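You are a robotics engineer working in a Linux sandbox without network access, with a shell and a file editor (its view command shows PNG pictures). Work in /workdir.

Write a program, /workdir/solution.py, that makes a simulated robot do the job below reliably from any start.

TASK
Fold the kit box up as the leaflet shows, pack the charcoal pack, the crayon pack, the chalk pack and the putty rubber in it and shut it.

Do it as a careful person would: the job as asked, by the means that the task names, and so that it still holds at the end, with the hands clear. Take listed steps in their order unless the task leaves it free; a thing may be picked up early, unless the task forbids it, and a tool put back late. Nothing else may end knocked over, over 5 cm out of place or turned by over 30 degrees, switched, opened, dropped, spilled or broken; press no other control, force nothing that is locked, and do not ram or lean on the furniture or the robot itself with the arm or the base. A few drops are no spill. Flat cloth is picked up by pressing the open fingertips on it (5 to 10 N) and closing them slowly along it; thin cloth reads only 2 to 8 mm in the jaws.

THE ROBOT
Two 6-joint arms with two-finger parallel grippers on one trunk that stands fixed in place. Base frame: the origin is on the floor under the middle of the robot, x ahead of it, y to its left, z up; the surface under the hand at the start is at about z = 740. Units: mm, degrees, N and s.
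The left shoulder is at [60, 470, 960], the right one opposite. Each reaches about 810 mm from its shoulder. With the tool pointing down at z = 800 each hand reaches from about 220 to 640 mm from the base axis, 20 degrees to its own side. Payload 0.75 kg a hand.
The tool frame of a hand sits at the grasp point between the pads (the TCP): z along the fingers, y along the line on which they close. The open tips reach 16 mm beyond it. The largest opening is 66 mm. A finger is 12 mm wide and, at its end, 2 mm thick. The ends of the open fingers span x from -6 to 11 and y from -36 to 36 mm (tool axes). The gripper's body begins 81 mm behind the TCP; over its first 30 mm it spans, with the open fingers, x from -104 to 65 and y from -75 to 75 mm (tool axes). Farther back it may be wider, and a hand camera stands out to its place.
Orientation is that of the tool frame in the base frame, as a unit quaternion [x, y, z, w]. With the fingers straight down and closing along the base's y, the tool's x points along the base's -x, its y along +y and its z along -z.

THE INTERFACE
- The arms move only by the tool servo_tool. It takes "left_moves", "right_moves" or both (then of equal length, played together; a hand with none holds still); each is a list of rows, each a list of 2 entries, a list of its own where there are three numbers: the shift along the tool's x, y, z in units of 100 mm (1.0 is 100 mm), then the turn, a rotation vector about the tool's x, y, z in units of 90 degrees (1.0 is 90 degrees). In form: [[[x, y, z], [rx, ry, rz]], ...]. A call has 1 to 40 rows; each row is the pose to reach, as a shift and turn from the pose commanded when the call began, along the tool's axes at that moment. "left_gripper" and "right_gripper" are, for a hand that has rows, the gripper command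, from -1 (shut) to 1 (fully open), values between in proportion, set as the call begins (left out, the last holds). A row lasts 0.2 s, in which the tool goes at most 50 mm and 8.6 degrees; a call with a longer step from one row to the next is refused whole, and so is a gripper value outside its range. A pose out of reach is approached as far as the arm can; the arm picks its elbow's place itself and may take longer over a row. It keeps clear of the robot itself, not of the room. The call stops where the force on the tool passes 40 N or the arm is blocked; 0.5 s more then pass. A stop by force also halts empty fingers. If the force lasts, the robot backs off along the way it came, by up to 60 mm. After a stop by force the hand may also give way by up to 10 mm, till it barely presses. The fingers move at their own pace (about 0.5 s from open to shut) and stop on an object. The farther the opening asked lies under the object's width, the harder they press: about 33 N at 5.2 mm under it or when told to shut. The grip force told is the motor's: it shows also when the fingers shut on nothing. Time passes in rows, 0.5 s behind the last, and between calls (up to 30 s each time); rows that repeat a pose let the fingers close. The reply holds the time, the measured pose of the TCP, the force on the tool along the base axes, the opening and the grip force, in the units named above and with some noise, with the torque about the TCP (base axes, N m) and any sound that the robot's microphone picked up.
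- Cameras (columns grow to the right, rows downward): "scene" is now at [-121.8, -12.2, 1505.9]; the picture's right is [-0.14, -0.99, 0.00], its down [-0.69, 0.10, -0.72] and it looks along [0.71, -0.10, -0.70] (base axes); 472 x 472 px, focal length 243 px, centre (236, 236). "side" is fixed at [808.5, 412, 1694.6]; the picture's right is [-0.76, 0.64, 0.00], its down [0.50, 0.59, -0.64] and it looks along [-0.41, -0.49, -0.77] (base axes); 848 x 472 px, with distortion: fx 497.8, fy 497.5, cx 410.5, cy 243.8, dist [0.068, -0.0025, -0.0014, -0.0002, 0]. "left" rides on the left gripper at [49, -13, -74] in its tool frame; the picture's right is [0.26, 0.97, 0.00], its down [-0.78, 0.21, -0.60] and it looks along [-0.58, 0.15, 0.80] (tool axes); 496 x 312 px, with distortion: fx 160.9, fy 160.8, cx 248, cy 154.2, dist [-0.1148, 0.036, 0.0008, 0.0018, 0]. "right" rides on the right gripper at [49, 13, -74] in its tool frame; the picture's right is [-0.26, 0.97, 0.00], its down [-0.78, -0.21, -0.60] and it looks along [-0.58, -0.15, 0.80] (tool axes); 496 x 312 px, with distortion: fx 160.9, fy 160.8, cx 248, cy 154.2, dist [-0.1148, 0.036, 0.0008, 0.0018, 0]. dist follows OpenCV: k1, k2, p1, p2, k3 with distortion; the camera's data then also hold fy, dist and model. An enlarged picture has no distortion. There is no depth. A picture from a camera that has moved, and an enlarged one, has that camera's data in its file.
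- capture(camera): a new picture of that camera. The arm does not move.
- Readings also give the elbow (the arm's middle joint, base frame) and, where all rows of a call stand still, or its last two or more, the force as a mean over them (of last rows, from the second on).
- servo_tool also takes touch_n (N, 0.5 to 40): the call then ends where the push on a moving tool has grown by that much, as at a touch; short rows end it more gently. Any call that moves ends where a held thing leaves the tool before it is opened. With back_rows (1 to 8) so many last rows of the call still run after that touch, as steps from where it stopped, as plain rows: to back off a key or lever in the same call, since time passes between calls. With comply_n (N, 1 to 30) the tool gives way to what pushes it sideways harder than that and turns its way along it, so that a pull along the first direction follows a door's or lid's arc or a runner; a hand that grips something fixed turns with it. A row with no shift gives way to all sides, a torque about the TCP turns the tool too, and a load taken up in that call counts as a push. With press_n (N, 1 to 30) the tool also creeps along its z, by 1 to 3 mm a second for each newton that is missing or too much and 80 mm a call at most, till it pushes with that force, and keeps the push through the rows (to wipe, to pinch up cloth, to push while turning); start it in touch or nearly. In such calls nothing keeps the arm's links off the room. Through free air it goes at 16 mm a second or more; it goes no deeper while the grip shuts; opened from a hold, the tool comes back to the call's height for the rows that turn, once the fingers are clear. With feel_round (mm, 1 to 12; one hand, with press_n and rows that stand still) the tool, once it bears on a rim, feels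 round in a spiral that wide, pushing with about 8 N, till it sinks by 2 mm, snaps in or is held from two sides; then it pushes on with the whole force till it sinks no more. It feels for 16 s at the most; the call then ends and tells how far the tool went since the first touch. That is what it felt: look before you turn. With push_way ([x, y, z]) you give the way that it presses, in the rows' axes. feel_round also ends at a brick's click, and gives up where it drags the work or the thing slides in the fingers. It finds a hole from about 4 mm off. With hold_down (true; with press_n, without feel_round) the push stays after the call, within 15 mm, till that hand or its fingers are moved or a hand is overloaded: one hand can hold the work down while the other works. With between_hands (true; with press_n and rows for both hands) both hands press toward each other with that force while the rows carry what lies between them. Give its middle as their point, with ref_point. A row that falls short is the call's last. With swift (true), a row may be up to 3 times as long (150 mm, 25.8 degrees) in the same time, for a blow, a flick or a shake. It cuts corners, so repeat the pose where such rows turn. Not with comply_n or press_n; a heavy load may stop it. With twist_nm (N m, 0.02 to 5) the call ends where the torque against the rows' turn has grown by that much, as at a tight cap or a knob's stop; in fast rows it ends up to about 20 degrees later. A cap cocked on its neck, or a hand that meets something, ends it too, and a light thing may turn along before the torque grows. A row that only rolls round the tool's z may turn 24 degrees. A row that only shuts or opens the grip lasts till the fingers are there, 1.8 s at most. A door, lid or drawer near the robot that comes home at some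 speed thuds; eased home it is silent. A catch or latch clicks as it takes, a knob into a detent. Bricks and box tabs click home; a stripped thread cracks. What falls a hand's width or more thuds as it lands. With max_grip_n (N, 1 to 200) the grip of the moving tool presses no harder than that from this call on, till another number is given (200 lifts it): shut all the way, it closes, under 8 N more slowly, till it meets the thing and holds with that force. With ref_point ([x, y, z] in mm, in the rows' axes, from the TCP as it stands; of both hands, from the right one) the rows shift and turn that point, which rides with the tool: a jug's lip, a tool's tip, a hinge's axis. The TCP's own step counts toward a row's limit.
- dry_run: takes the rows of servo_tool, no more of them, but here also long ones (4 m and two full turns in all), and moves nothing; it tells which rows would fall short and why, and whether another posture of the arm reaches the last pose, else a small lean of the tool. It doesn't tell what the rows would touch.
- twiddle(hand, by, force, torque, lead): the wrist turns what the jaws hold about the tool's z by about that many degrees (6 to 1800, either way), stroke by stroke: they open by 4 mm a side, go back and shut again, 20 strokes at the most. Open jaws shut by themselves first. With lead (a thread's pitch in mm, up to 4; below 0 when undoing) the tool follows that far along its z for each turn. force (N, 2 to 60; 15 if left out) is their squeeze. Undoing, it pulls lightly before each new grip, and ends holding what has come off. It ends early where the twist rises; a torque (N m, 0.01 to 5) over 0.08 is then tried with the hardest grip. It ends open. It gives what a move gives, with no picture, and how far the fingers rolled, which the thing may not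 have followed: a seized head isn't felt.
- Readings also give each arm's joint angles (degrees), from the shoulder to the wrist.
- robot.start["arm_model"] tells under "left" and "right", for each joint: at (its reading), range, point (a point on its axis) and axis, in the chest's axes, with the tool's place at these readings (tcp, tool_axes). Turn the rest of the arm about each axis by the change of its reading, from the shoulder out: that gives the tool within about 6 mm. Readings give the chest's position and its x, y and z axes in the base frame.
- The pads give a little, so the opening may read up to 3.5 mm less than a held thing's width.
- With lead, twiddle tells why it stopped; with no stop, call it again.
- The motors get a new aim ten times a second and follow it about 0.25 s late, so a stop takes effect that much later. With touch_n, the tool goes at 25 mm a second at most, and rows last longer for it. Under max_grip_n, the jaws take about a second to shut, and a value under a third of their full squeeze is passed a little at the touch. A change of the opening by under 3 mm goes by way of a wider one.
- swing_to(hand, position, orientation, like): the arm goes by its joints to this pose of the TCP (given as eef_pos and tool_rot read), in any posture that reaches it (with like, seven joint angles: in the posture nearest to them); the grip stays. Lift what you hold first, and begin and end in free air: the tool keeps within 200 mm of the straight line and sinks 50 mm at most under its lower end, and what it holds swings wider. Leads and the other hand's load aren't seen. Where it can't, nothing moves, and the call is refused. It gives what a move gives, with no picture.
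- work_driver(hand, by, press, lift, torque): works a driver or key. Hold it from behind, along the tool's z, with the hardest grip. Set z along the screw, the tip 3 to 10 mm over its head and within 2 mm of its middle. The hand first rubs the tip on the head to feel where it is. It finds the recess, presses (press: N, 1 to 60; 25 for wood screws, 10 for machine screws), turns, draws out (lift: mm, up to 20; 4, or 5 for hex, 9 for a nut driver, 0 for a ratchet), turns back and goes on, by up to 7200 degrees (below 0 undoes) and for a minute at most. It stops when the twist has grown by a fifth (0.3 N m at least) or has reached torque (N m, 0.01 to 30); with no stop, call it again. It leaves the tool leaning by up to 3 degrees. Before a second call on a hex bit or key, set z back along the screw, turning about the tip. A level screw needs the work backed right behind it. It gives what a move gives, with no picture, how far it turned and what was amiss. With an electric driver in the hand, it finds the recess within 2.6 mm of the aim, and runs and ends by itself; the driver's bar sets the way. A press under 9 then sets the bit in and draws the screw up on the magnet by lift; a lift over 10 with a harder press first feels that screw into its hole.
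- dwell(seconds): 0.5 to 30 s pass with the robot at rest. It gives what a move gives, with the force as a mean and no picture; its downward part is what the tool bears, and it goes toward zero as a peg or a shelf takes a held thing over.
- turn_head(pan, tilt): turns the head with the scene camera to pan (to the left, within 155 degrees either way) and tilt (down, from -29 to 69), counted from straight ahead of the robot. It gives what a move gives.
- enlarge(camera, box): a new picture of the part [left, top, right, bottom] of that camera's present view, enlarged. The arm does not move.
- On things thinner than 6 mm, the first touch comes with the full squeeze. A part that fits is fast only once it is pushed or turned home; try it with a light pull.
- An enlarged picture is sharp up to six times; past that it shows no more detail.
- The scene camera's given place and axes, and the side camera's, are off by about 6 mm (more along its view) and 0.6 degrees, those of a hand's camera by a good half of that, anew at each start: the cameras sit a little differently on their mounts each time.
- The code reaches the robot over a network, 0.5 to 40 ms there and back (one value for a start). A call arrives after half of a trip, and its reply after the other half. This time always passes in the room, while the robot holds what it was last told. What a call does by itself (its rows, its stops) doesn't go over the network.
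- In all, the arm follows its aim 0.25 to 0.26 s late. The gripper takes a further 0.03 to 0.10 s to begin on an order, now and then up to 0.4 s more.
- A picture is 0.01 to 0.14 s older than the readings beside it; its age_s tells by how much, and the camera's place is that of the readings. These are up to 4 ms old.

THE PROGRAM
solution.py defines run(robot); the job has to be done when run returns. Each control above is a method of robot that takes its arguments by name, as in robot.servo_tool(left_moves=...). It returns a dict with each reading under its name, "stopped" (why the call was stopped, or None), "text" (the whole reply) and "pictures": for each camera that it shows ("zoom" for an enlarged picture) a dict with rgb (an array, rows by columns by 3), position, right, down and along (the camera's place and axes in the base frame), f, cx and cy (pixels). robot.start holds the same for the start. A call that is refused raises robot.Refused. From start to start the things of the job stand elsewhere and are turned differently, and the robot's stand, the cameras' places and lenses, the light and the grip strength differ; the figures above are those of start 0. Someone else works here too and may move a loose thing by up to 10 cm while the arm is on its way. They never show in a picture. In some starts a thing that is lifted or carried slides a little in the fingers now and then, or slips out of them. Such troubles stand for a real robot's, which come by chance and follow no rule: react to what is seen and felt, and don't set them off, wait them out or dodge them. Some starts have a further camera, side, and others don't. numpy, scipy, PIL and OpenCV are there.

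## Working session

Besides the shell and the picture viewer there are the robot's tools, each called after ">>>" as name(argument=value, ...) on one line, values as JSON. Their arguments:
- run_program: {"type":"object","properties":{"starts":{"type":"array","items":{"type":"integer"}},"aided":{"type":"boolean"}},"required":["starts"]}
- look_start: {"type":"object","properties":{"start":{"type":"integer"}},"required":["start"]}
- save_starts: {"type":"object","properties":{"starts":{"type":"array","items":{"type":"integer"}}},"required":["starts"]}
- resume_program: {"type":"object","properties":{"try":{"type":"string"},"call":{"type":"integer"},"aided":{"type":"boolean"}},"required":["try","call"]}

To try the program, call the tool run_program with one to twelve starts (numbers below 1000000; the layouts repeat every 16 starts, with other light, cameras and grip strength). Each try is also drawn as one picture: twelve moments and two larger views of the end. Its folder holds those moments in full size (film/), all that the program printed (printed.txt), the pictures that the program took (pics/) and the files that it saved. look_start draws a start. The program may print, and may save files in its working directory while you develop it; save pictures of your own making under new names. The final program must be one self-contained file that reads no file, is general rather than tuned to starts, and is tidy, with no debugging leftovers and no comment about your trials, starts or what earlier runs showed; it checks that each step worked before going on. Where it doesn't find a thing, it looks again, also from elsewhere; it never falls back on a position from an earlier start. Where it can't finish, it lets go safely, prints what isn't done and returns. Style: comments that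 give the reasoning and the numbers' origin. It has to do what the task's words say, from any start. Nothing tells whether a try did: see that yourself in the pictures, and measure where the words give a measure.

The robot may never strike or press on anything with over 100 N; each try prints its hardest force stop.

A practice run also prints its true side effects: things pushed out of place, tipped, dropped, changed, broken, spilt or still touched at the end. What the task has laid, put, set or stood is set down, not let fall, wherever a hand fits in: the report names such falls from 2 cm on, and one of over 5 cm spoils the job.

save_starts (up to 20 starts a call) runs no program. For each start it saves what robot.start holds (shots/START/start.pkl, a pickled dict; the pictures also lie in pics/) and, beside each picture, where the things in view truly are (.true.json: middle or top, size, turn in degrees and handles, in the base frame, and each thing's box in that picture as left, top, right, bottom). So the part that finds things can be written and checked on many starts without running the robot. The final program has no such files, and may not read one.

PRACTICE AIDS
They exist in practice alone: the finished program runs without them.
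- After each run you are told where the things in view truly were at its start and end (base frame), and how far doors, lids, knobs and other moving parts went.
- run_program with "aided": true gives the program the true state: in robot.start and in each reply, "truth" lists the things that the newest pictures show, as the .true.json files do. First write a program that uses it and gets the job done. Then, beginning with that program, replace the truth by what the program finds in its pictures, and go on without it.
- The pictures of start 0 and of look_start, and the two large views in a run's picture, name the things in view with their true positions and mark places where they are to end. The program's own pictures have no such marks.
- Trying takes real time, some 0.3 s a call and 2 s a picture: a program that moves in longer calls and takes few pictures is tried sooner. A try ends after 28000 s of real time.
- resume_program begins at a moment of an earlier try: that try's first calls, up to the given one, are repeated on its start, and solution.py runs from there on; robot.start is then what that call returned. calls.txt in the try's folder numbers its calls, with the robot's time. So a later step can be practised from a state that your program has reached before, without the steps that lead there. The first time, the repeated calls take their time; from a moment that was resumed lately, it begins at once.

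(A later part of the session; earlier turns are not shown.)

```bash
cd /workdir; cat src/d_move.py
```

```text
# ---------------------------------------------------------------------------------------------------- moving
OPEN = 66.
# A true pose of the TCP, with the force that the hand is to exert there.
Pose = namedtuple('Pose', 'p R push', defaults=[np.zeros(3)])


def tip_at(point, R, y=0., push=(0., 0., 0.)):
    """The pose that brings a fingertip (see fingertip) to a point."""
    return Pose(point - R @ fingertip(y), R, np.array(push, float))


def shifted(pose, by):
    """The pose moved by a vector, exerting no force."""
    return Pose(pose.p + by, pose.R)


def backed(pose):
    """The pose from which a hand comes down on the work and to which it withdraws: its tips clear the 53 mm walls."""
    return shifted(pose, 70 * UP - 15 * pose.R[:, 2])


def between(a, b, share):
    return Pose(a.p + share * (b.p - a.p), a.R @ turn(share * turn_of(a.R.T @ b.R)), a.push + share * (b.push - a.push))


def in_rows(start, way, shift, rotation):
    """Fills in a way (lists of one pose a hand) so that no row shifts or turns more than this, or adds over 6 N."""
    rows = [start]
    for station in way:
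        pairs = list(zip(rows[-1], station))
        count = int(np.ceil(max(max(1, np.linalg.norm(b.p - a.p) / shift, np.linalg.norm(b.push - a.push) / 6,
                                    np.linalg.norm(turn_of(a.R.T @ b.R)) / rotation) for a, b in pairs)))
        rows += [[between(a, b, (i + 1) / count) for a, b in pairs] for i in range(count)]
    return rows[1:]


class Hand:
    """One arm: what is read of it, where it is meant to be, and the command that brings it there."""

    def __init__(self, name, known):
        self.name, self.side, self.known = name, 1 if name == 'left' else -1, known
        self.opening = OPEN
        self.play = np.zeros(6)          # which side of its friction band each joint was last driven to, -1 to 1

    def note(self, reply):
        self.read = arm_joints(self.side, np.array(reply[self.name + '_eef_pos'], float),
                               Rotation.from_quat(reply[self.name + '_tool_rot']).as_matrix())[0]
        self.width = reply[self.name + '_width']
        self.force = np.array(reply[self.name + '_ft_force'], float)

    @property
    def zero(self):
        return self.known.state[ARM_AT[self.name]:][:6]

    @property
    def now(self):
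        return Pose(*arm_chain(self.side, true_joints(self.side, self.read, self.zero))[:2])

    def restart(self):
        """Takes the arm's command to be where it stands, as at the start or after a stop."""
        self.aim, self.joints, self.play = self.now, self.read, np.zeros(6)
        self.sent = Pose(*arm_chain(self.side, self.read - joint_load(self.side, self.read)[0])[:2])
        self.adrift = True

    def command(self, pose):
        """The command for a true pose, ahead of it by what gravity, friction and the push take off the soft joints."""
        q = arm_joints(self.side, pose.p, pose.R)[0]
        _, _, axes, at = arm_chain(self.side, q)
        sag, friction = joint_load(self.side, q)
        q = q - self.zero - FLEX * sag
        self.play = np.clip(self.play + (q - self.joints) / .15, -1, 1)
        self.aim, self.joints = pose, q
        torque = np.sum(axes * np.cross(pose.p - at, pose.push), 1) / 1000
        return Pose(*arm_chain(self.side, q - sag + self.play * friction + torque / STIFFNESS)[:2])

    def margin(self, pose):
        return arm_joints(self.side, pose.p, pose.R)[1]

    def spheres(self, pose=None, opening=None):
        pose = pose or self.now
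        return hand_spheres(self.side, pose.p, pose.R, self.opening if opening is None else opening)


class Rig:
    """Both arms, and what they must keep clear of."""

    def __init__(self, robot):
        self.robot, self.known = robot, Estimate()
        self.hands = Hand('left', self.known), Hand('right', self.known)
        self.leaflet = None              # a point of its foot, and the way from there into it
        self.box_found = False
        for hand in self.hands:
            hand.note(robot.start)
            hand.restart()

    def call(self, control, **arguments):
        reply = getattr(self.robot, control)(**arguments)
        if 'left_eef_pos' in reply:
            for hand in self.hands:
                hand.note(reply)
        return reply

    def other(self, hand):
        return self.hands[hand is self.hands[0]]

    def move(self, hand, way, opening=None, step=20., **options):
        """Moves a hand along straight lines through the poses, by step mm a row, and returns the last reply."""
        if opening is not None:
            hand.opening = opening
            options[hand.name + '_gripper'] = float(np.clip(2 * opening / OPEN - 1, -1, 1))
        return self.move_together([hand], [[pose] for pose in way], step, **options)

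    def move_together(self, hands, way, step=20., **options):
        """Like move, but each station of the way holds a pose for each of the hands."""
        poses = in_rows([hand.aim for hand in hands], way, step, 7.5)
        for i, hand in enumerate(hands):
            if min(hand.margin(row[i]) for row in poses) < min(-2, hand.margin(hand.aim) - 1):
                raise Trouble('a pose is out of reach')
        commands = in_rows([hand.sent for hand in hands], [[hand.command(pose) for hand, pose in zip(hands, row)]
                                                           for row in poses], 49, 8.5)     # the limits for a row
        for first in range(0, len(commands), 40):
            part = commands[first:first + 40]
            for i, hand in enumerate(hands):
                p, R, _ = hand.sent
                options[hand.name + '_moves'] = [
                    [((row[i].p - p) @ R / 100).tolist(), (turn_of(R.T @ row[i].R) / 90).tolist()] for row in part]
            reply = self.call('servo_tool', **options)
            for hand, pose in zip(hands, part[-1]):
                hand.sent = pose
            if reply['stopped'] or 'as far as the arm can' in reply['text']:
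                for hand in self.hands:
                    hand.restart()
                raise Trouble(reply['stopped'] or 'a pose was not reached')
        return reply

    def grip(self, hand, opening, force=200):
        return self.move(hand, [hand.aim] * 4, opening, max_grip_n=force)

    def wait(self, seconds):
        return self.call('dwell', seconds=float(seconds))

    def room(self, spheres, box=None, touched=()):
        """Least gap from a hand to the table, the robot's plate, the leaflet and the card that it is not to touch."""
        centres, radii = spheres
        fingers = 2 * len(FINGER)
        # The plate that carries the arms ends at x = 185 and z = 838; a command lies up to 10 mm beside the hand, 30 below it.
        gaps = [np.min(centres[fingers:, 2] - radii[fingers:]) - TABLE,
                np.min(np.maximum(centres[:, 0] - 195, centres[:, 2] - 868) - radii)]
        if self.box_found:
            card = (box or self.known.box).gaps(spheres)
            card[[NAMES.index(name) for name in touched], :fingers] = np.inf
            gaps.append(np.min(card))
        if self.leaflet is not None:
            # It is 420 mm wide and 300 mm high, and leans back by about a quarter of its height.
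            foot, into = self.leaflet
            off = centres - foot
            gaps.append(np.min(np.max([.25 * off[:, 2] - off @ into, off[:, 2] - 300,
                                       np.abs(off @ np.cross(UP, into)) - 220], 0) - radii))
        return min(gaps)

    def clearance(self, hand, pose, opening=None):
        """Least gap from a hand at this pose to anything, the other arm included."""
        spheres = hand.spheres(pose, opening)
        return min(self.room(spheres), gap_between(spheres, self.other(hand).spheres()))

    def route(self, hand, goal, height, opening):
        """Poses to the goal, evenly by the joints, at this height over the table at least, and their clearance."""
        stations = [hand.aim] + [shifted(pose, max(0, TABLE + height - pose.p[2]) * UP) for pose in (hand.aim, goal)]
        joints = [arm_joints(hand.side, pose.p, pose.R)[0] for pose in stations + [goal]]
        for q in joints[1:3]:
            q[2] = max(q[2], 36)         # a raised pose may be out of reach; the elbow stays bent all the same
            q[:] = np.clip(q, *JOINT_RANGE.T)
        poses = []
        for a, b in zip(joints, joints[1:]):
            fine = [Pose(*arm_chain(hand.side, a + (b - a) * k)[:2]) for k in np.linspace(0, 1, 9)]
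            count = int(np.ceil(8 * max(max(np.linalg.norm(d.p - c.p) / 42, np.linalg.norm(turn_of(c.R.T @ d.R)) / 7.4)
                                        for c, d in zip(fine, fine[1:])) - .05))
            poses += [Pose(*arm_chain(hand.side, a + (b - a) * (i + 1) / count)[:2]) for i in range(count)]
        poses[-1:] = [goal]
        return poses, min(min(self.clearance(hand, pose, opening), pose.p[2] - TABLE - 30) for pose in poses[::2])

    def travel(self, hand, goal, opening=None, height=0):
        """Goes through free air to a pose, by the lowest way that is clear."""
        wide = max(hand.opening, opening or 0)
        if gap_between(hand.spheres(goal, wide), self.other(hand).spheres()) < -2:
            raise NoWay('the other hand is in the way')
        need = min(20, *(min(self.clearance(hand, pose, wide), pose.p[2] - TABLE - 30) for pose in (hand.aim, goal))) - 3
        for over in (height, 130, 190, 260, 330):
            poses, clear = self.route(hand, goal, max(over, height), wide)
            if clear >= need:
                break
        else:
            raise NoWay('no clear way for the %s hand' % hand.name)
        self.move(hand, poses, opening, step=45)
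        if hand.adrift and self.clearance(hand, goal) > 40 and goal.p[2] > TABLE + 100:
            self.anchor(hand)

    def anchor(self, hand):
        """Rows are relative to the last command, so an unknown one is replaced here by an absolute one."""
        try:
            self.call('swing_to', hand=hand.name, position=hand.sent.p.tolist(),
                      orientation=Rotation.from_matrix(hand.sent.R).as_quat().tolist(),
                      like=np.insert(hand.read, 2, 0).tolist())
            hand.adrift = False
        except self.robot.Refused:
            pass

    def park(self, hand):
        """Beside the table's middle and high up, where the hand hides nothing from the scene camera."""
        goal = Pose(np.array([280., 520. * hand.side, 1020.]), tool_frame(-UP, np.array([0., 1., 0.])))
        if hand.adrift or np.linalg.norm(hand.aim.p - goal.p) > 20:
            self.travel(hand, goal)
```

```bash
cd /workdir; cat src/e_job.py src/f_fold.py
```

```text
# ---------------------------------------------------------------------------------------------------- folding
CARD_TOP = 2 * HALF
HOLD = 18.                                           # N with which one hand holds the card down for the other
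SLACK = 54.                                          # opening of a hand that folds with one finger
# A way for one hand to do something: poses to be checked, each with the box as it will be then, and their maker.
Plan = namedtuple('Plan', 'hand stations opening cost make', defaults=[None])


def held_for(angle):
    """A crease that is held for 8 s springs back to 0.63 of the angle, less 5 degrees."""
    return (angle + 5) / .63


def rest_after(held):
    return .63 * held - 5


def leaning(hand, point, leans, swings=(0,), headings=(0, 90, 180, 270)):
    """Orientations that lean toward the hand's shoulder or swing from there, each with a small cost."""
    for lean, swing, heading in product(leans, swings, headings):
        if lean or not swing:
            away = about_z(swing) @ unit((point - shoulder(hand.side)) * [1, 1, 0])
            yield tool_frame(away * sind(lean) - UP * cosd(lean), np.cross(UP, away)) @ about_z(heading), lean / 15


def shut_tip(point, R, push=(0., 0., 0.)):
    """The pose that brings the lowest corner of the shut fingers' end (11 by 4 mm) down on a point."""
    return tip_at(point + (5.5 * abs(R[2, 0]) + 2 * abs(R[2, 1])) * UP, R, 0, push)


def against(point, normal, R, y=0., force=0., clear=0.):
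    """The pose in which the foremost corner of a fingertip (or of both, if y is 0) pushes a point along the normal."""
    lead = 2 * abs(normal @ R[:, 1]) if y == 0 else 2 * max(0, np.sign(y) * normal @ R[:, 1])
    return tip_at(point - (5.5 * abs(normal @ R[:, 0]) + lead + clear) * normal, R, y, force * normal)


def tilted(toward, tilt, flip):
    """Fingers that point down and by this angle toward a level direction, and close along it."""
    return tool_frame(toward * sind(tilt) - UP * cosd(tilt), flip * (toward * cosd(tilt) + UP * sind(tilt)))


def along_table(rows, stage):
    """The values at a fractional row number."""
    return [np.interp(stage, range(len(rows)), column) for column in zip(*rows)]


class Handler(Watcher):
    """Chooses hands and postures, and has one hand hold the box while the other works on it."""

    def ranked(self, plans, touched):
        """The plans within reach as (worth, plan, spheres), those with most room to joint limits and things first."""
        found = []
        for plan in plans:
            margin = min(plan.hand.margin(pose) for pose, _ in plan.stations)
            if margin > 0:
                spheres = [plan.hand.spheres(pose, plan.opening) for pose, _ in plan.stations]
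                room = min(self.room(each, box, touched) for each, (_, box) in zip(spheres, plan.stations))
                if room > -4:
                    found.append((min(margin, 10) + min(room, 15) - plan.cost, plan, spheres))
        return sorted(found, key=lambda entry: -entry[0])

    def best(self, plans, touched=()):
        for _, plan, _ in self.ranked(plans, touched):
            return plan
        raise Trouble('no hand can get there')

    def best_pair(self, strokes, touched, holds, pressed):
        """The stroke for one hand and the hold for the other that have most room, also to each other."""
        strokes, holds, best = self.ranked(strokes, touched), self.ranked(holds, pressed), (-np.inf,)
        for (worth, stroke, spheres), (more, hold, fixed) in product(strokes, holds):
            if hold.hand is not stroke.hand and worth + more + 20 > best[0]:
                gap = min(gap_between(each, fixed[0]) for each in spheres)
                if gap > 2 and worth + more + min(gap, 20) > best[0]:
                    best = worth + more + min(gap, 20), stroke, hold
        if len(best) == 1:
            raise Trouble('the two hands cannot get there together')
        return best[1:]

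    def holds(self, panel, spots, boxes):
        """Ways to press a shut hand on a panel at one of the spots (u, v, cost), while the box passes these states."""
        for hand, (u, v, cost) in product(self.hands, spots):
            point = boxes[0].on(panel, u, v, HALF)
            for R, more in leaning(hand, point, (0, 20, 35, 45), (0, 35, -35)):
                yield Plan(hand, [(shut_tip(point, R), box) for box in boxes], 0, cost + more)

    def make_room(self, plan):
        """Parks the other hand unless it is well clear of a plan for one hand."""
        other = self.other(plan.hand)
        if min(gap_between(plan.hand.spheres(pose), other.spheres()) for pose, _ in plan.stations) < 90:
            self.park(other)

    def bring(self, goals):
        """Takes hands to their goals (hand, pose, opening) in the order that is free, or else parks one first."""
        waiting = list(goals)
        for attempt in range(6):
            for goal in waiting:
                try:
                    self.travel(*goal)
                except NoWay:
                    continue
                waiting = [other for other in waiting if other is not goal]
                break
            else:
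                in_the_way = self.other(waiting[attempt % len(waiting)][0])
                self.park(in_the_way)
                waiting = [goal for goal in goals if goal[0] is in_the_way or any(goal is other for other in waiting)]
            if not waiting:
                return
        raise NoWay("the hands are in each other's way")

    def held_move(self, hand, hold, way, opening=None, step=10., **options):
        """Moves a hand while the other presses on the card and takes up most of the sideways push."""
        if opening is not None:
            hand.opening = opening
            options[hand.name + '_gripper'] = float(np.clip(2 * opening / OPEN - 1, -1, 1))
        return self.move_together([hand, self.other(hand)], [
            [pose, hold._replace(push=-HOLD * UP - .6 * pose.push * [1, 1, 0])] for pose in way], step, **options)

    def take_places(self, stroke, hold, first):
        """Brings the holding hand down on the card and the other to the first pose of its stroke."""
        spot = hold.stations[0][0]
        self.bring([(hold.hand, backed(spot), 0), (stroke.hand, backed(first), stroke.opening)])
        self.move_together([stroke.hand, hold.hand], [[shifted(first, 8 * UP), shifted(spot, 8 * UP)], [first, spot]], 18)
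        self.held_move(stroke.hand, spot, [first])
        return spot

    def let_go(self):
        self.move_together(self.hands, [[shifted(hand.aim, 0) for hand in self.hands],
                                        [backed(hand.aim) for hand in self.hands]], 25)

    def drag(self, x, y, yaw):
        """Slides the box to a place under one shut hand at each end; fingers hold better on card than card on table."""
        box = self.known.box
        goal = Box(x, y, box.yaw + wrap(yaw - box.yaw), box.angles)
        stages = [Box(*(box.origin + (goal.origin - box.origin) * k)[:2], box.yaw + (goal.yaw - box.yaw) * k, box.angles)
                  for k in np.linspace(0, 1, 4)]
        ways = []
        for hand in self.hands:
            at_front = hand.side * box.way(0, -1)[1] > 0
            plans = [Plan(hand, [(shut_tip(b.at(u, v, CARD_TOP), about_z(b.yaw - stages[1].yaw) @ R), b) for b in stages],
                          0, cost + abs(u) / 25 + (v in (-60, 200)))
                     for u, v in product((-50, 0, 50), (-130, -60) if at_front else (200, 300))
                     for R, cost in leaning(hand, stages[1].at(u, v), (0, 15, 30))]
            ways.append([pose for pose, _ in self.best(plans, NAMES).stations])
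        self.bring([(hand, backed(way[0]), 0) for hand, way in zip(self.hands, ways)])
        way = list(zip(*ways))
        self.move_together(self.hands, [[shifted(pose, 8 * UP) for pose in way[0]], way[0]], step=15)
        pulls = [unit(b.p - a.p + 1e-6) * min(1, np.linalg.norm(b.p - a.p) / 10) for a, b in zip(way[0], way[-1])]
        self.move_together(self.hands, [[pose._replace(push=-15 * UP) for pose in way[0]]] + [
            [pose._replace(push=6 * pull - 15 * UP) for pose, pull in zip(row, pulls)] for row in way], step=14)
        self.let_go()
        self.known.place_box(*goal.origin[:2], goal.yaw, 15)


WIDTH = {'side+': 53, 'side-': 53, 'wing+': 45, 'wing-': 45, 'flap': 45, 'inner': 52}      # from crease to free edge
TILT = 27.
# Rolling the front: angles of the front wall, its top and the inner wall, and the tilt of the tool.
ROLL = [(0, 2, 10, 45), (20, 8, 15, 45), (45, 25, 25, 45), (70, 40, 40, 45), (90, 50, 45, 35), (90, 70, 65, 16), (90, 90, 90, 0)]


class Folder(Handler):

    def spots(self, name):
        """Places along a crease at which to take its panel, with their costs."""
        reach = 0 if name == 'inner' else 60 if 'side' in name else 30
        return [(spot, abs(spot) / 15) for spot in range(-reach, reach + 1, 30)]

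    def plan_crack(self, box, name):
        hinge, out, _ = box.crease(name)

        def maker(spot, flip, lean):
            def pose(tilt, opening, force=0.):
                tip = hinge + spot * np.cross(UP, out) + (WIDTH[name] - 1 - opening) * out
                return tip_at(tip + (HALF + 5.5 * abs(sind(lean))) * UP, tilted(out, tilt, flip) @ about_y(lean),
                              -flip * opening / 2, -force * (UP + out / 6))
            return pose

        span = WIDTH[name] + 6
        return self.best([Plan(hand, [(make(0, span), box), (make(TILT, span), box)], span, abs(lean) / 6 + cost, make)
                          for hand, (spot, cost), flip, lean in product(self.hands, self.spots(name), (1, -1), (0, 12, -12))
                          for make in [maker(spot, flip, lean)]], NAMES)

    def crack(self, name):
        """Gives a flat panel a first bend, after which its edge stays high enough for a fingertip to get under it.

        One fingertip is pressed into the crease, the other is closed on the cut edge and takes it up by friction as
        the tool tilts.  The squeeze stays within the gripper, where the friction of the arm's joints cannot take it
        away.  The edge slips at about 1.5 degrees for each newton, so 22 N carry it to the 30 degrees that it needs.
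        """
        plan = self.plan_crack(self.known.box, name)
        hand, pose, span, out = plan.hand, plan.make, plan.opening, self.known.box.crease(name)[1]
        level = -np.degrees(np.arcsin(CARD_TOP / span))              # one tip on the card, the other on the table
        seat = shifted(pose(level - 2, span), span * sind(2) * UP)
        self.make_room(plan)
        self.bring([(hand, backed(shifted(seat, 7 * out)), span)])
        # The outer tip first runs along the table against the edge, which puts the inner one right whatever the error.
        self.move(hand, [shifted(seat, 7 * out + 7 * UP), shifted(seat, 7 * out)], step=14)
        self.move(hand, [Pose(seat.p + 7 * out, seat.R, -2 * UP), Pose(seat.p, seat.R, -2 * UP - 3 * out)], step=4)
        self.move(hand, [pose(level - .5, span, 4), pose(level - .5, span, 24)])
        # As the tool tilts, the load passes to the inner tip; a slow start lets the outer one bite low on the edge.
        tight = WIDTH[name] - 2
        self.move(hand, [pose(level - .5 + 2 * k, span + (tight - span) * k, 24) for k in np.linspace(0, 1, 8)],
                  tight - 12, max_grip_n=22)
        self.trace(hand, 'closed', name)
        self.move(hand, [pose(tilt, tight, 24) for tilt in np.r_[level + 1.5:3:.7, 3:TILT:1.4, [TILT] * 8]])
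        self.trace(hand, 'tilted', name, True)
        slipped = hand.width < tight - 7
        self.move(hand, [shifted(hand.aim, 0), shifted(hand.aim, 12 * UP)], span, max_grip_n=200)
        self.move(hand, [backed(hand.aim)])
        self.known.set_crease(name, 2 if slipped else 11, 4)
        self.known.place_box(*self.known.state[BOX_AT:CREASE_AT], 5)
        return hand

    def plan_sweep(self, box, name, held):
        (hinge, out, _), parent = box.crease(name), PANELS[name][0]

        def maker(spot, flip, lean, tilt):
            R = tilted(-out, tilt, -flip) @ about_y(lean)
            face = out * sind(tilt + 4) + UP * cosd(tilt + 4)            # the pad leans out by 4 degrees

            def pose(angle, along=0., across=0.):
                """The fingertip reaches 13 mm past the edge, and pushes along the panel and across it."""
                e, n = out * cosd(angle) + UP * sind(angle), UP * cosd(angle) - out * sind(angle)
                tip = hinge + spot * np.cross(UP, out) + WIDTH[name] * e - HALF * n - 13 * (face if angle < 86 - tilt else e)
                tip[2] = max(tip[2], TABLE)
                return tip_at(tip + 5.5 * abs(sind(lean)) * (face if angle < 90 else -n), R, flip * SLACK / 2,
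                              across * n - along * e)
            return pose

        stages = [(angle, box.but({name: angle})) for angle in (60, 105, held)]
        strokes = [Plan(hand, [(shifted(make(box.angles[name]), 10 * out), box)] + [(make(angle), b) for angle, b in stages],
                        SLACK, abs(lean) / 10 + cost + (14 - tilt) / 5, make)
                   for hand, (spot, cost), flip, lean, tilt
                   in product(self.hands, self.spots(name), (1, -1), (0, 20, -20, 35, -35), (7, 14))
                   for make in [maker(spot, flip, lean, tilt)]]
        # The other hand presses on the neighbouring panel, clear of where this one comes down.
        (u, v), (du, dv) = PANELS[name][1:3]
        spots = [(u - far * du + aside * dv, v - far * dv + aside * du, far / 30 + abs(aside) / 15)
                 for far, aside in product((75, 110, 140), (0, 30, -30, 60, -60))]
        return self.best_pair(strokes, [n for n in NAMES if hangs_on(n, name)] + [parent],
                              self.holds(parent, spots, [box] + [b for _, b in stages]), [parent])

    def sweep(self, name, wanted):
        """Bends a panel on over with the pad of one finger, so far that it springs back to the wanted angle."""
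        box, held = self.known.box, held_for(wanted) + 7             # the fingers and the box give way by 7 degrees
        stroke, hold = self.plan_sweep(box, name, held)
        hand, pose, out, start = stroke.hand, stroke.make, box.crease(name)[1], box.angles[name]
        spot = self.take_places(stroke, hold, shifted(stroke.stations[0][0], UP))
        arc = np.linspace(start, held, int((held - start) / 8) + 2)
        force = 14.
        self.held_move(hand, spot, [pose(angle, 5 * (angle < 55), min(2 + (angle - start) / 7, force)) for angle in arc], step=8)
        for _ in range(4):
            miss = (pose(held).p - hand.now.p) @ (UP * cosd(held) - out * sind(held))
            force = np.clip(force + miss, 0, 22)
            self.held_move(hand, spot, [pose(held, 0, force)] * 7)
        self.trace(hand, 'held %.0f by %.1f N' % (held, force), name, True)
        self.held_move(hand, spot, [pose(angle) for angle in np.linspace(held, wanted - 15, 7)], step=14)
        self.let_go()
        self.known.set_crease(name, wanted, 12)
        self.known.place_box(*self.known.state[BOX_AT:CREASE_AT], 5)
        return hand

    def plan_ear(self, box, name, held):
        hinge, out, inward = box.crease(name)
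        rise = np.cross(out, inward) * np.sign(np.cross(out, inward)[2])
        foot = hinge - 17 * rise                     # a push this low hardly bends the side wall

        def maker(lean, swing, flip):
            R = tilted(-out * cosd(swing) - unit(inward * [1, 1, 0]) * sind(swing), lean, flip)

            def pose(angle, force=0., clear=0.):
                e, n = out * cosd(angle) + inward * sind(angle), inward * cosd(angle) - out * sind(angle)
                return against(foot + 43 * e - HALF * n, n, R, 0, force, clear)
            return pose

        stages = [(angle, box.but({name: angle})) for angle in (70, held)]
        strokes = [Plan(hand, [(make(box.angles[name], 0, 22), box)] + [(make(angle), b) for angle, b in stages], 0,
                        abs(swing - 20) / 10, make)
                   for hand, swing, flip in product(self.hands, (-15, 0, 20, 40, 60), (1, -1))
                   for make in [maker(32, swing, flip)]]
        end = np.sign(PANELS[name][1][1])
        spots = [(u, -end * v, abs(u) / 30 + v / 30) for u, v in product((0, 40, -40), (0, 30, 55))]
        return self.best_pair(strokes, [name, PANELS[name][0], 'base', 'front', 'back'],
                              self.holds('base', spots, [box] + [b for _, b in stages]), ['base'])

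    def fold_ear(self, name, wanted):
        """Pushes an ear round its upright crease with the shut fingers, tips first."""
        box, held = self.known.box, held_for(wanted)
        stroke, hold = self.plan_ear(box, name, held)
        hand, pose, start = stroke.hand, stroke.make, box.angles[name]
        spot = self.take_places(stroke, hold, stroke.stations[0][0])
        force = 5.
        self.held_move(hand, spot, [pose(angle, force * (angle - start) / (held - start))
                                    for angle in np.linspace(start, held, int((held - start) / 12) + 2)])
        for _ in range(4):
            miss = (pose(held).p - hand.now.p) @ pose(held, 1).push
            force = np.clip(force + miss, -4, 14)
            self.held_move(hand, spot, [pose(held, force)] * 7)
        self.trace(hand, 'held %.0f by %.1f N' % (held, force), [name, PANELS[name][0]], True)
        self.held_move(hand, spot, [pose(angle) for angle in np.linspace(held, wanted - 25, 6)], step=14)
        self.let_go()
        self.known.set_crease(name, wanted, 10)
        self.known.place_box(*self.known.state[BOX_AT:CREASE_AT], 4)
        return hand

    def plan_front(self, box):
        inward = box.way(0, 1)

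        def maker(u, flip, lean):
            def state(stage, force=0.):
                """Pose and opening with which the upper tip is on the inner wall and the lower behind the front wall."""
                *angles, tilt = along_table(ROLL, stage)
                b = box.but(dict(zip(('front', 'top', 'inner'), angles)))
                point, normal = b.on('inner', u, -200, -HALF), b.frames['inner'][0][:, 2]
                opening = min((point[2] - TABLE - 8) / sind(45) if stage < 2 else OPEN, 58,
                              (box.local(point)[1] + 103.5) / cosd(tilt) if stage >= 4 else OPEN)
                opening = max(opening, 0)
                R = tilted(inward, tilt, flip) @ about_y(lean)
                pose = against(point, normal, R, flip * max(opening, .1) / 2, force)
                return pose._replace(p=pose.p + max(0, 2.5 - stage * 20) * UP * 0), opening, b
            return state

        strokes = [Plan(hand, [make(stage)[::2] for stage in (1, 2, 3, 4, 6)], 58, abs(lean) / 6 + abs(u) / 15, make)
                   for hand, u, flip, lean in product(self.hands, (0, 20, -20), (1, -1), (0, 15, -15))
                   for make in [maker(u, flip, lean)]]
        spots = [(u, v, abs(u) / 30 + v / 30) for u, v in product((0, 40, -40), (0, 30, 55))]
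        return self.best_pair(strokes, NAMES, self.holds('base', spots, [b for _, b in strokes[0].stations]), ['base'])

    def roll_front(self):
        """Raises the front wall and rolls its top and the inner wall over the ears, in one stroke."""
        box = self.known.box
        stroke, hold = self.plan_front(box)
        hand, state, inward = stroke.hand, stroke.make, box.way(0, 1)
        under = shut_tip(box.at(box.local(state(0)[0].p)[0], -200, .5), state(0)[0].R)
        under = shifted(under, (box.local(state(0)[0].p)[0] - box.local(under.p)[0]) * box.way(1, 0))
        spot = self.take_places(stroke._replace(opening=0), hold, shifted(under, -25 * inward))
        self.held_move(hand, spot, [under._replace(push=2 * inward)], step=8)
        names = ['front', 'top', 'inner', 'front ear+', 'front ear-']
        self.trace(hand, 'under', names, True)
        last = 0
        for stage in (.3, .65, 1, 2, 3, 4, 4.33, 4.67, 5, 5.25, 5.5, 5.75, 6):
            way = [state(k, min(2 + 2 * k, 7) if k <= 4 else 7 * (6 - k) / 2)[0] for k in np.linspace(last, stage, 4)[1:]]
            reply = self.held_move(hand, spot, way, state(stage)[1], step=10, max_grip_n=18)
            self.trace(hand, 'stage %.2f' % stage, names, stage in (1, 2, 3, 4, 5, 5.5, 6))
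            last = stage
        self.held_move(hand, spot, [shifted(hand.aim, 0)] * 8, 4)
        self.trace(hand, 'pinched', names, True)
        self.wait(4)
        self.held_move(hand, spot, [hand.aim] * 3, 24, max_grip_n=200)
        self.trace(hand, 'opened', names, True)
        self.let_go()
        for name in ('front', 'top', 'inner'):
            self.known.set_crease(name, 90, 5)
        self.known.place_box(*self.known.state[BOX_AT:CREASE_AT], 5)
        return hand
```

```bash
cd /workdir; cat src/c_see.py src/c2_find.py src/d2_look.py
```

```text
# ---------------------------------------------------------------------------------------------------- seeing
# One vector holds all that is estimated from pictures.  For each arm: six joint zeros, then shift and turn of its
# camera on the gripper.  Then shift and turn of the scene camera, x, y and yaw of the box, and its crease angles.
ARM_AT = {'left': 0, 'right': 12}
SCENE_AT, BOX_AT, CREASE_AT = 24, 30, 33
# Spreads to begin with, from the errors that the interface names; the wrist's zeros are the least sure.
SPREAD = np.r_[[1.2, 1.2, 1.2, 3, 2, 3, 4, 4, 4, .2, .2, .2] * 2, [5] * 3, [.5] * 3, 10, 10, 3, [.3] * len(CREASES)]
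FLEX = np.array([0, 0, .4, 0, 0, 0])                 # what the links bend, as a share of the joints' sag
CARD_OVER_TABLE = .39                                # the card's warmth less the blue table's, in any light


def true_joints(side, q, zero):
    return q + zero + FLEX * joint_load(side, q)[0]


def sample(image, uv):
    grid = np.float32(np.clip(uv, -9, 9999).reshape(len(uv), -1, 2))
    return cv2.remap(image, grid[..., 0], grid[..., 1], cv2.INTER_LINEAR).reshape(uv.shape[:-1] + image.shape[2:])


class View:
    """A picture, freed of distortion, with its camera as the robot tells it."""

    def __init__(self, camera, picture, joints, spheres):
        self.camera, self.joints, self.spheres = camera, joints, spheres
        self.rgb, self.f = picture['rgb'], picture['f']
        self.centre = np.array([picture['cx'], picture['cy']]) - .5
        if 'dist' in picture:
            lens = np.array([[self.f, 0, self.centre[0]], [0, picture['fy'], self.centre[1]], [0, 0, 1]])
            border = np.array([60, 30])              # straightening a wide lens spreads the picture
            self.centre = self.centre + border
            plain = np.array([[self.f, 0, self.centre[0]], [0, self.f, self.centre[1]], [0, 0, 1]])
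            size = tuple(int(n) for n in np.array(self.rgb.shape[1::-1]) + 2 * border)
            maps = cv2.initUndistortRectifyMap(lens, np.array(picture['dist'], float), None, plain, size, cv2.CV_32FC1)
            self.rgb = cv2.remap(self.rgb, *maps, cv2.INTER_LINEAR)
        self.size = np.array(self.rgb.shape[1::-1])
        left, _, right = np.linalg.svd(np.column_stack([picture['right'], picture['down'], picture['along']]))
        self.told = np.array(picture['position'], float), left @ right
        smooth = cv2.GaussianBlur(np.float32(self.rgb), (0, 0), .6)
        red, green, blue = cv2.split(smooth)
        self.warmth = (red - blue) / (red + blue + 16)
        self.green = (2 * green - red - blue) / (2 * green + red + blue + 32)
        self.light = np.log(smooth.mean(2) + 8)
        # The colour cast differs between cameras, so the card's warmth is taken from the table's middle in the picture.
        spots = np.array(list(product(range(230, 570, 8), range(-400, 400, 8), [TABLE])))
        warm = sample(self.warmth, self.pixels(self.told, spots))
        self.card = np.percentile(warm[warm > .13], 60) if np.sum(warm > .13) > 30 else .27

    def pose(self, state):
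        """The camera's true place and axes according to a state."""
        eye, axes = self.told
        if self.camera == 'scene':
            return eye + state[SCENE_AT:SCENE_AT + 3], turn(state[SCENE_AT + 3:SCENE_AT + 6]) @ axes
        arm, side = state[ARM_AT[self.camera]:][:12], 1 if self.camera == 'left' else -1
        p0, R0 = arm_chain(side, self.joints)[:2]
        p, R = arm_chain(side, true_joints(side, self.joints, arm[:6]))[:2]
        return p + R @ ((eye - p0) @ R0 + arm[6:9]), R @ turn(arm[9:]) @ R0.T @ axes

    def moved(self, joints, spheres):
        """This hand camera's view as it would be from other joint readings, for planning (the picture is the old one)."""
        side, view = 1 if self.camera == 'left' else -1, copy(self)
        (p0, R0), (p, R) = arm_chain(side, self.joints)[:2], arm_chain(side, joints)[:2]
        view.joints, view.spheres = joints, spheres
        view.told = p + R @ R0.T @ (self.told[0] - p0), R @ R0.T @ self.told[1]
        return view

    def unknowns(self):
        return range(SCENE_AT, BOX_AT) if self.camera == 'scene' else range(ARM_AT[self.camera], ARM_AT[self.camera] + 12)

    def pixels(self, pose, points):
        seen = (points - pose[0]) @ pose[1]
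        return self.centre + self.f * seen[..., :2] / np.maximum(seen[..., 2:], 1e-3)

    def rays(self, pose, pixels):
        """Rays through pixels, scaled to a depth of 1 mm."""
        return np.c_[(pixels - self.centre) / self.f, np.ones(len(pixels))] @ pose[1].T

    def hidden(self, pose, points):
        """Which points the arms may hide."""
        centres, radii = self.spheres[0] - pose[0], self.spheres[1]
        apart = np.linalg.norm(centres, axis=1)
        sight = points - pose[0]
        far = np.linalg.norm(sight, axis=1)[:, None]
        along = sight @ centres.T / far
        return np.any((apart > 1.3 * radii) & (along > 0) & (along < far) & (apart ** 2 - along ** 2 < radii ** 2), 1)


def box_of(state):
    return Box(*state[BOX_AT:CREASE_AT], dict(zip(CREASES, state[CREASE_AT:])))


class Outline:
    """The box's edge points that a view should show, each with the line of pixels across it."""

    def __init__(self, view, pose, box):
        points, outward, normal = box.edges()
        depth = (points - pose[0]) @ pose[1][:, 2]
        middle = view.pixels(pose, points)
        along = view.pixels(pose, points + np.cross(normal, outward)) - middle
        across = np.c_[along[:, 1], -along[:, 0]] / np.maximum(np.linalg.norm(along, axis=1), 1e-6)[:, None]
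        across *= np.sign(np.sum(across * (view.pixels(pose, points + outward) - middle), 1) + 1e-9)[:, None]
        # Of the card's two faces, the one that lies farther out in the picture makes the outline.
        thick = np.sum(across * (view.pixels(pose, points + HALF * normal) - middle), 1)
        face = np.where(thick > 0, HALF, -HALF)
        pixel = middle + np.abs(thick)[:, None] * across
        keep = np.nonzero((depth > 25) & np.all((pixel > 3) & (pixel < view.size - 4), 1)
                          & ~view.hidden(pose, points))[0]
        step = np.clip(5 * view.f / depth[keep], 3, 8)[:, None] * across[keep]
        own, near, far = (box.first_hit(pose[0], view.rays(pose, p)) - depth[keep]
                          for p in (middle[keep] - .3 * step, pixel[keep] + .4 * step, pixel[keep] + step))
        free = (own > -12) & (np.minimum(near, far) > 12) & (np.isinf(near) == np.isinf(far))
        self.index = i = keep[free]
        self.on_table = np.isinf(far[free])
        self.face, self.pixel, self.across, self.found = face[i], pixel[i], across[i], pixel[i]
        self.cut = np.where(np.sum(outward[i] * (pose[0] - points[i]), 1) > 0, 2 * np.abs(thick[i]), 0)

    def evidence(self, view, offsets):
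        """How much the picture looks like the edge at each of these half-pixel offsets across it."""
        steps = np.arange(offsets[0] - 4, offsets[-1] + 4.1, .5)
        line = self.pixel[:, None] + steps[None, :, None] * self.across[:, None]
        warmth, light = sample(view.warmth, line), sample(view.light, line)
        k = np.arange(len(offsets)) + 8

        def mean(profile, first, last):
            total = np.c_[np.zeros(len(profile)), np.cumsum(profile, 1)]
            return (total[:, k + last + 1] - total[:, k + first]) / (last - first + 1)

        # Card inside and blue table outside; the robot is neither, but grey.
        inside, outside = mean(warmth, -8, -3) - view.card, mean(warmth, 3, 8) - view.card
        fits = (inside > -.14) & (outside < -.8 * CARD_OVER_TABLE) & (mean(light, 3, 8) > np.log(24))
        against_table = np.where(fits, (mean(warmth, -3, -1) - mean(warmth, 1, 3)) / CARD_OVER_TABLE, 0)
        return np.where(self.on_table[:, None], against_table, 0)

    def match(self, view, reach):
        """Looks for each edge point within reach pixels, and keeps those that are found."""
        self.wanted = self.index
        if not len(self.index):
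            return
        offsets = np.arange(-reach, reach + .1, .5)
        score = self.evidence(view, offsets)
        best = np.argmax(score * (1 - .4 * (offsets / reach) ** 2), 1)
        rows, j = np.arange(len(best)), np.clip(best, 1, len(offsets) - 2)
        a, b, c = score[rows, j - 1], score[rows, j], score[rows, j + 1]
        shift = offsets[j] + .5 * np.clip(.5 * (a - c) / np.minimum(a - 2 * b + c, -1e-6), -1, 1)
        good = (j == best) & (b > .12)
        self.found = self.pixel + shift[:, None] * self.across
        self.keep(good)

    def keep(self, which):
        self.index, self.face, self.across, self.found = (
            values[which] for values in (self.index, self.face, self.across, self.found))


def equations(view, outline, state, scale):
    """Normal equations for the state from one view, and the misses in pixels.  Misses beyond scale count little."""
    pose, box = view.pose(state), box_of(state)
    points, _, normal = box.edges()
    points = points[outline.index] + outline.face[:, None] * normal[outline.index]
    miss = np.sum(outline.across * (view.pixels(pose, points) - outline.found), 1)
    seen = (points - pose[0]) @ pose[1]
    # Change of the miss per mm that the point moves.
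    slope = (np.c_[outline.across, -np.sum(outline.across * seen[:, :2], 1) / seen[:, 2]]
             * (view.f / seen[:, 2:])) @ pose[1].T
    by_camera = -np.c_[slope, np.radians(np.cross(points - pose[0], slope))]
    J = np.zeros((len(miss), len(state)))
    for i in view.unknowns():
        moved = view.pose(state + .01 * (np.arange(len(state)) == i))
        J[:, i] = by_camera @ np.r_[moved[0] - pose[0], turn_of(moved[1] @ pose[1].T)] / .01
    J[:, BOX_AT:CREASE_AT] = np.c_[slope[:, :2], np.radians(np.cross(points - box.origin, slope)[:, 2])]
    for i, name in enumerate(CREASES):
        point, out, up = box.crease(name)
        J[:, CREASE_AT + i] = (np.radians(np.cross(points - point, slope) @ np.cross(out, up))
                               * MOVED_BY[EDGE_PANEL[outline.index], i])
    weight = 1 / (1 + (miss / scale) ** 2) ** 2 / (1.5 * scale) ** 2
    # Each picture has a small pose error of its own (play in the joints), which no number of edge points averages out.
    own = np.array([.3] * 3 + [.02] * 3 if view.camera == 'scene' else [.7] * 3 + [.15] * 3)
    shared = J.T @ (weight[:, None] * by_camera)
    takes = shared @ np.linalg.inv(by_camera.T @ (weight[:, None] * by_camera) + np.diag(own ** -2))
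    return (J.T @ (weight[:, None] * J) - takes @ shared.T,
            J.T @ (weight * miss) - takes @ (by_camera.T @ (weight * miss)), miss)


class Estimate:
    """The state with its covariance; each look at the box corrects both (an iterated Kalman update)."""

    def __init__(self):
        self.state, self.cov = np.zeros(len(SPREAD)), np.diag(SPREAD ** 2)
        self.built = None, None

    @property
    def box(self):
        if not np.array_equal(self.built[0], self.state):
            self.built = self.state.copy(), box_of(self.state)
        return self.built[1]

    def suppose(self, index, value, spread):
        """Forgets what was known of one unknown."""
        self.cov[index], self.cov[:, index] = 0, 0
        self.state[index], self.cov[index, index] = value, spread ** 2

    def place_box(self, x, y, yaw, spread=10.):
        for i, (value, s) in enumerate(((x, spread), (y, spread), (yaw, spread / 3))):
            self.suppose(BOX_AT + i, value, s)

    def set_crease(self, name, angle, spread=10.):
        self.suppose(CREASE_AT + CREASES.index(name), angle, spread)

    def promise(self, view):
        """The information that a view is expected to give.  Edges before card show less well than before the table."""
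        outline = Outline(view, view.pose(self.state), self.box)
        outline.keep(outline.on_table | (outline.index % 4 == 0))
        return equations(view, outline, self.state, 1.5)[0]

    def fit(self, views, reaches):
        """State and covariance that fit the views, and for each view the edge points wanted and those that fit."""
        state, known = self.state.copy(), np.linalg.inv(self.cov)
        for reach in reaches:
            outlines = [Outline(view, view.pose(state), box_of(state)) for view in views]
            for view, outline in zip(views, outlines):
                outline.match(view, reach)
            for scale in (max(reach / 2.5, 1), max(reach / 5, .8)):
                parts = [equations(view, outline, state, scale) for view, outline in zip(views, outlines)]
                information = known + sum(part[0] for part in parts)
                state -= np.linalg.solve(information, known @ (state - self.state) + sum(part[1] for part in parts))
        return state, np.linalg.inv(information), [
            (outline.wanted, outline.index[np.abs(part[2]) < 1.8]) for outline, part in zip(outlines, parts)]


# ---------------------------------------------------------------------------------------------------- finding
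CELL = 4.                                            # mm per cell of the table's map
MAP_X, MAP_Y = np.arange(60, 900, CELL), np.arange(-800, 800, CELL)


def table_map(view, pose):
    """Warmth (less the card's), greenness and lightness of the picture, laid on the table's plane."""
    spots = np.dstack([*np.meshgrid(MAP_X, MAP_Y, indexing='ij'), np.full((len(MAP_X), len(MAP_Y)), TABLE)])
    pixels = view.pixels(pose, spots)
    return sample(view.warmth, pixels) - view.card, sample(view.green, pixels), sample(view.light, pixels)


def find_box(view, pose, box, yaws):
    """Position and yaw at which the box's shadow, as cast from the camera, best covers the card in the picture."""
    warmth, green, light = table_map(view, pose)
    table = warmth < -.8 * CARD_OVER_TABLE
    card = (np.abs(warmth) < .1) & (np.abs(green - .01) < .06) & (light > np.median(light[table]) - .5)
    half = int(430 / CELL)
    votes = cv2.copyMakeBorder(np.float32(card) - np.float32(table), *[half] * 4, cv2.BORDER_CONSTANT)
    best = -np.inf, None
    for yaw in yaws:
        shape, trial = np.zeros((2 * half + 1,) * 2, np.uint8), Box(*box.origin[:2], yaw, box.angles)
        for name, (_, _, _, outline) in PANELS.items():
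            rays = np.array([trial.on(name, *corner) for corner in outline]) - pose[0]
            corners = (pose[0] + rays * (TABLE - pose[0][2]) / rays[:, 2:] - trial.origin)[:, 1::-1] / CELL + half
            cv2.fillPoly(shape, [np.int32(np.round(corners * 16))], 1, shift=4)
        # Card counts inside the shape, table in a band round it.
        score = cv2.matchTemplate(votes, np.float32(2. * shape - cv2.dilate(shape, np.ones((15, 15)))), cv2.TM_CCORR)
        i, j = np.unravel_index(np.argmax(score), score.shape)
        best = max(best, (score[i, j] / shape.sum(), (MAP_X[i], MAP_Y[j], yaw)), key=lambda found: found[0])
    return best


def find_leaflet(view, pose):
    """Middle of the leaflet's foot and the way into it: the near border of the pale patch behind the work."""
    warmth, green, light = table_map(view, pose)
    table = warmth < -.8 * CARD_OVER_TABLE
    pale = (warmth > -.27) & (warmth < -.08) & (np.abs(green) < .05) & (light > np.median(light[table]))
    pale &= (MAP_X > 480)[:, None] & (np.abs(MAP_Y) < 480)
    pale = cv2.morphologyEx(np.uint8(pale), cv2.MORPH_OPEN, np.ones((4, 4)))
    pale = cv2.morphologyEx(pale, cv2.MORPH_CLOSE, np.ones((9, 9)))
    near = np.where(pale.any(0), MAP_X[pale.argmax(0)], np.inf)
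    columns = np.nonzero(near < 780)[0]
    best = np.zeros(0, int)
    for a, b in product(columns[::4], repeat=2):
        if 80 < MAP_Y[b] - MAP_Y[a] < 420 and abs(near[b] - near[a]) < .5 * (MAP_Y[b] - MAP_Y[a]):
            off = near[columns] - near[a] - (near[b] - near[a]) * (columns - a) / (b - a)
            if np.sum(np.abs(off) < 7) > len(best) and np.mean(off < -15) < .1:
                best = columns[np.abs(off) < 7]
    if len(best) < 150 / CELL:
        return None
    slope, x = np.polyfit(MAP_Y[best], near[best], 1)
    y = np.mean(np.percentile(MAP_Y[best], [3, 97]))
    return np.array([x + slope * y, y, TABLE]), unit([1, -slope, 0])


# ---------------------------------------------------------------------------------------------------- looking
class Watcher(Rig):
    """Keeps the estimate of the box and of the arms' calibration up to date."""

    def __init__(self, robot):
        super().__init__(robot)
        self.dice = np.random.default_rng(0)
        self.last_view = {hand.name: self.view_of(hand.name, robot.start['pictures'][hand.name]) for hand in self.hands}

    def view_of(self, camera, picture):
        spheres = [np.concatenate(part) for part in zip(*(hand.spheres() for hand in self.hands))]
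        return View(camera, picture, None if camera == 'scene' else self.hands[camera == 'right'].read, spheres)

    def picture(self, camera):
        self.last_view[camera] = self.view_of(camera, self.call('capture', camera=camera)['pictures'][camera])
        return self.last_view[camera]

    def close_up(self, points):
        """An enlarged scene picture of the part that holds these points."""
        whole = self.last_view['scene']
        pixels = whole.pixels(whole.pose(self.known.state), points)
        half = min(np.ptp(pixels, axis=0).max() / 2 + 6, whole.size.min() / 2)
        middle = np.clip((pixels.min(0) + pixels.max(0)) / 2, half, whole.size - half)
        reply = self.call('enlarge', camera='scene', box=[int(n) for n in np.r_[middle - half, middle + half]])
        return self.view_of('scene', reply['pictures']['zoom'])

    def viewpoints(self, hand, targets, count):
        """Poses, drawn at random, from which the hand's camera looks at one of the targets."""
        view = self.last_view[hand.name]
        p, R = arm_chain(hand.side, view.joints)[:2]
        eye, axes = (view.told[0] - p) @ R, R.T @ view.told[1]
        poses = []
        for _ in range(40 * count):
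            R = turn(np.r_[self.dice.normal(0, 17, 2), 0]) @ about_z(self.dice.uniform(0, 360)) @ about_y(170)
            # The fingers fill the picture's lower middle, so the target is put above them.
            sight = axes @ unit([self.dice.uniform(-.3, .3), -.15, 1]) * self.dice.uniform(190, 290)
            pose = Pose(targets[self.dice.integers(len(targets))] - R @ (eye + sight), R)
            if pose.p[2] > TABLE + 85 and hand.margin(pose) > 6 and self.clearance(hand, pose) > 45:
                poses.append(pose)
                if len(poses) == count:
                    break
        return poses

    def survey(self, hand, targets, count):
        """Takes hand camera pictures from where they tell most about what is not known yet."""
        information, views = np.linalg.inv(self.known.cov), []
        options = []
        for pose in self.viewpoints(hand, targets, 14 + 4 * count):
            joints = arm_joints(hand.side, pose.p, pose.R)[0]
            view = self.last_view[hand.name].moved(joints - hand.zero, [np.concatenate(part) for part in zip(
                hand.spheres(pose), self.other(hand).spheres())])
            options.append((pose, joints, self.known.promise(view)))
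        while options and len(views) < count:
            worth = [np.linalg.slogdet(information + gain)[1] - np.abs(joints - hand.joints).max() / 150
                     for _, joints, gain in options]
            pose, _, gain = options.pop(int(np.argmax(worth)))
            information = information + gain
            self.travel(hand, pose, height=85)
            views.append(self.picture(hand.name))
        return views

    def update(self, views, reaches):
        """Corrects the estimate by the views, if most of the outline against the table is where the fit puts it."""
        state, cov, outlines = self.known.fit(views, reaches)
        wanted, fitting = (sum(len(pair[i]) for pair in outlines) for i in (0, 1))
        if fitting < max(30, .35 * wanted):
            return False
        self.known.state, self.known.cov = state, cov
        return True

    def overview(self):
        """Finds the box anywhere on the table, with the arms out of the way."""
        for hand in self.hands:
            self.park(hand)
        for tilt in (55, 45, 65):
            self.call('turn_head', pan=0, tilt=tilt)
            view = self.picture('scene')
            pose, box = view.pose(self.known.state), self.known.box
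            yaws = box.yaw + np.arange(-48, 49, 3) if self.box_found else np.arange(-180, 180, 3)
            cover, place = find_box(view, pose, box, yaws)
            if cover > .6:
                self.known.place_box(*place)
                self.box_found = True
                self.leaflet = self.leaflet or find_leaflet(view, pose)
                return view
        raise Trouble('the box is not to be seen')

    def calibrate(self):
        """The flat blank is a known pattern: views of it give the joints' zeros and the cameras' places."""
        self.overview()
        box = self.known.box
        views = [self.close_up(box.edges()[0])]
        for hand in self.hands:
            views += self.survey(hand, [box.at(u, v) for u in (-70, 70) for v in (-120, 0, 150, 300)], 6)
            self.park(hand)
        if not self.update(views, (40, 30, 20, 12, 8, 5, 3)):
            raise Trouble('the pictures do not fit the blank')
```

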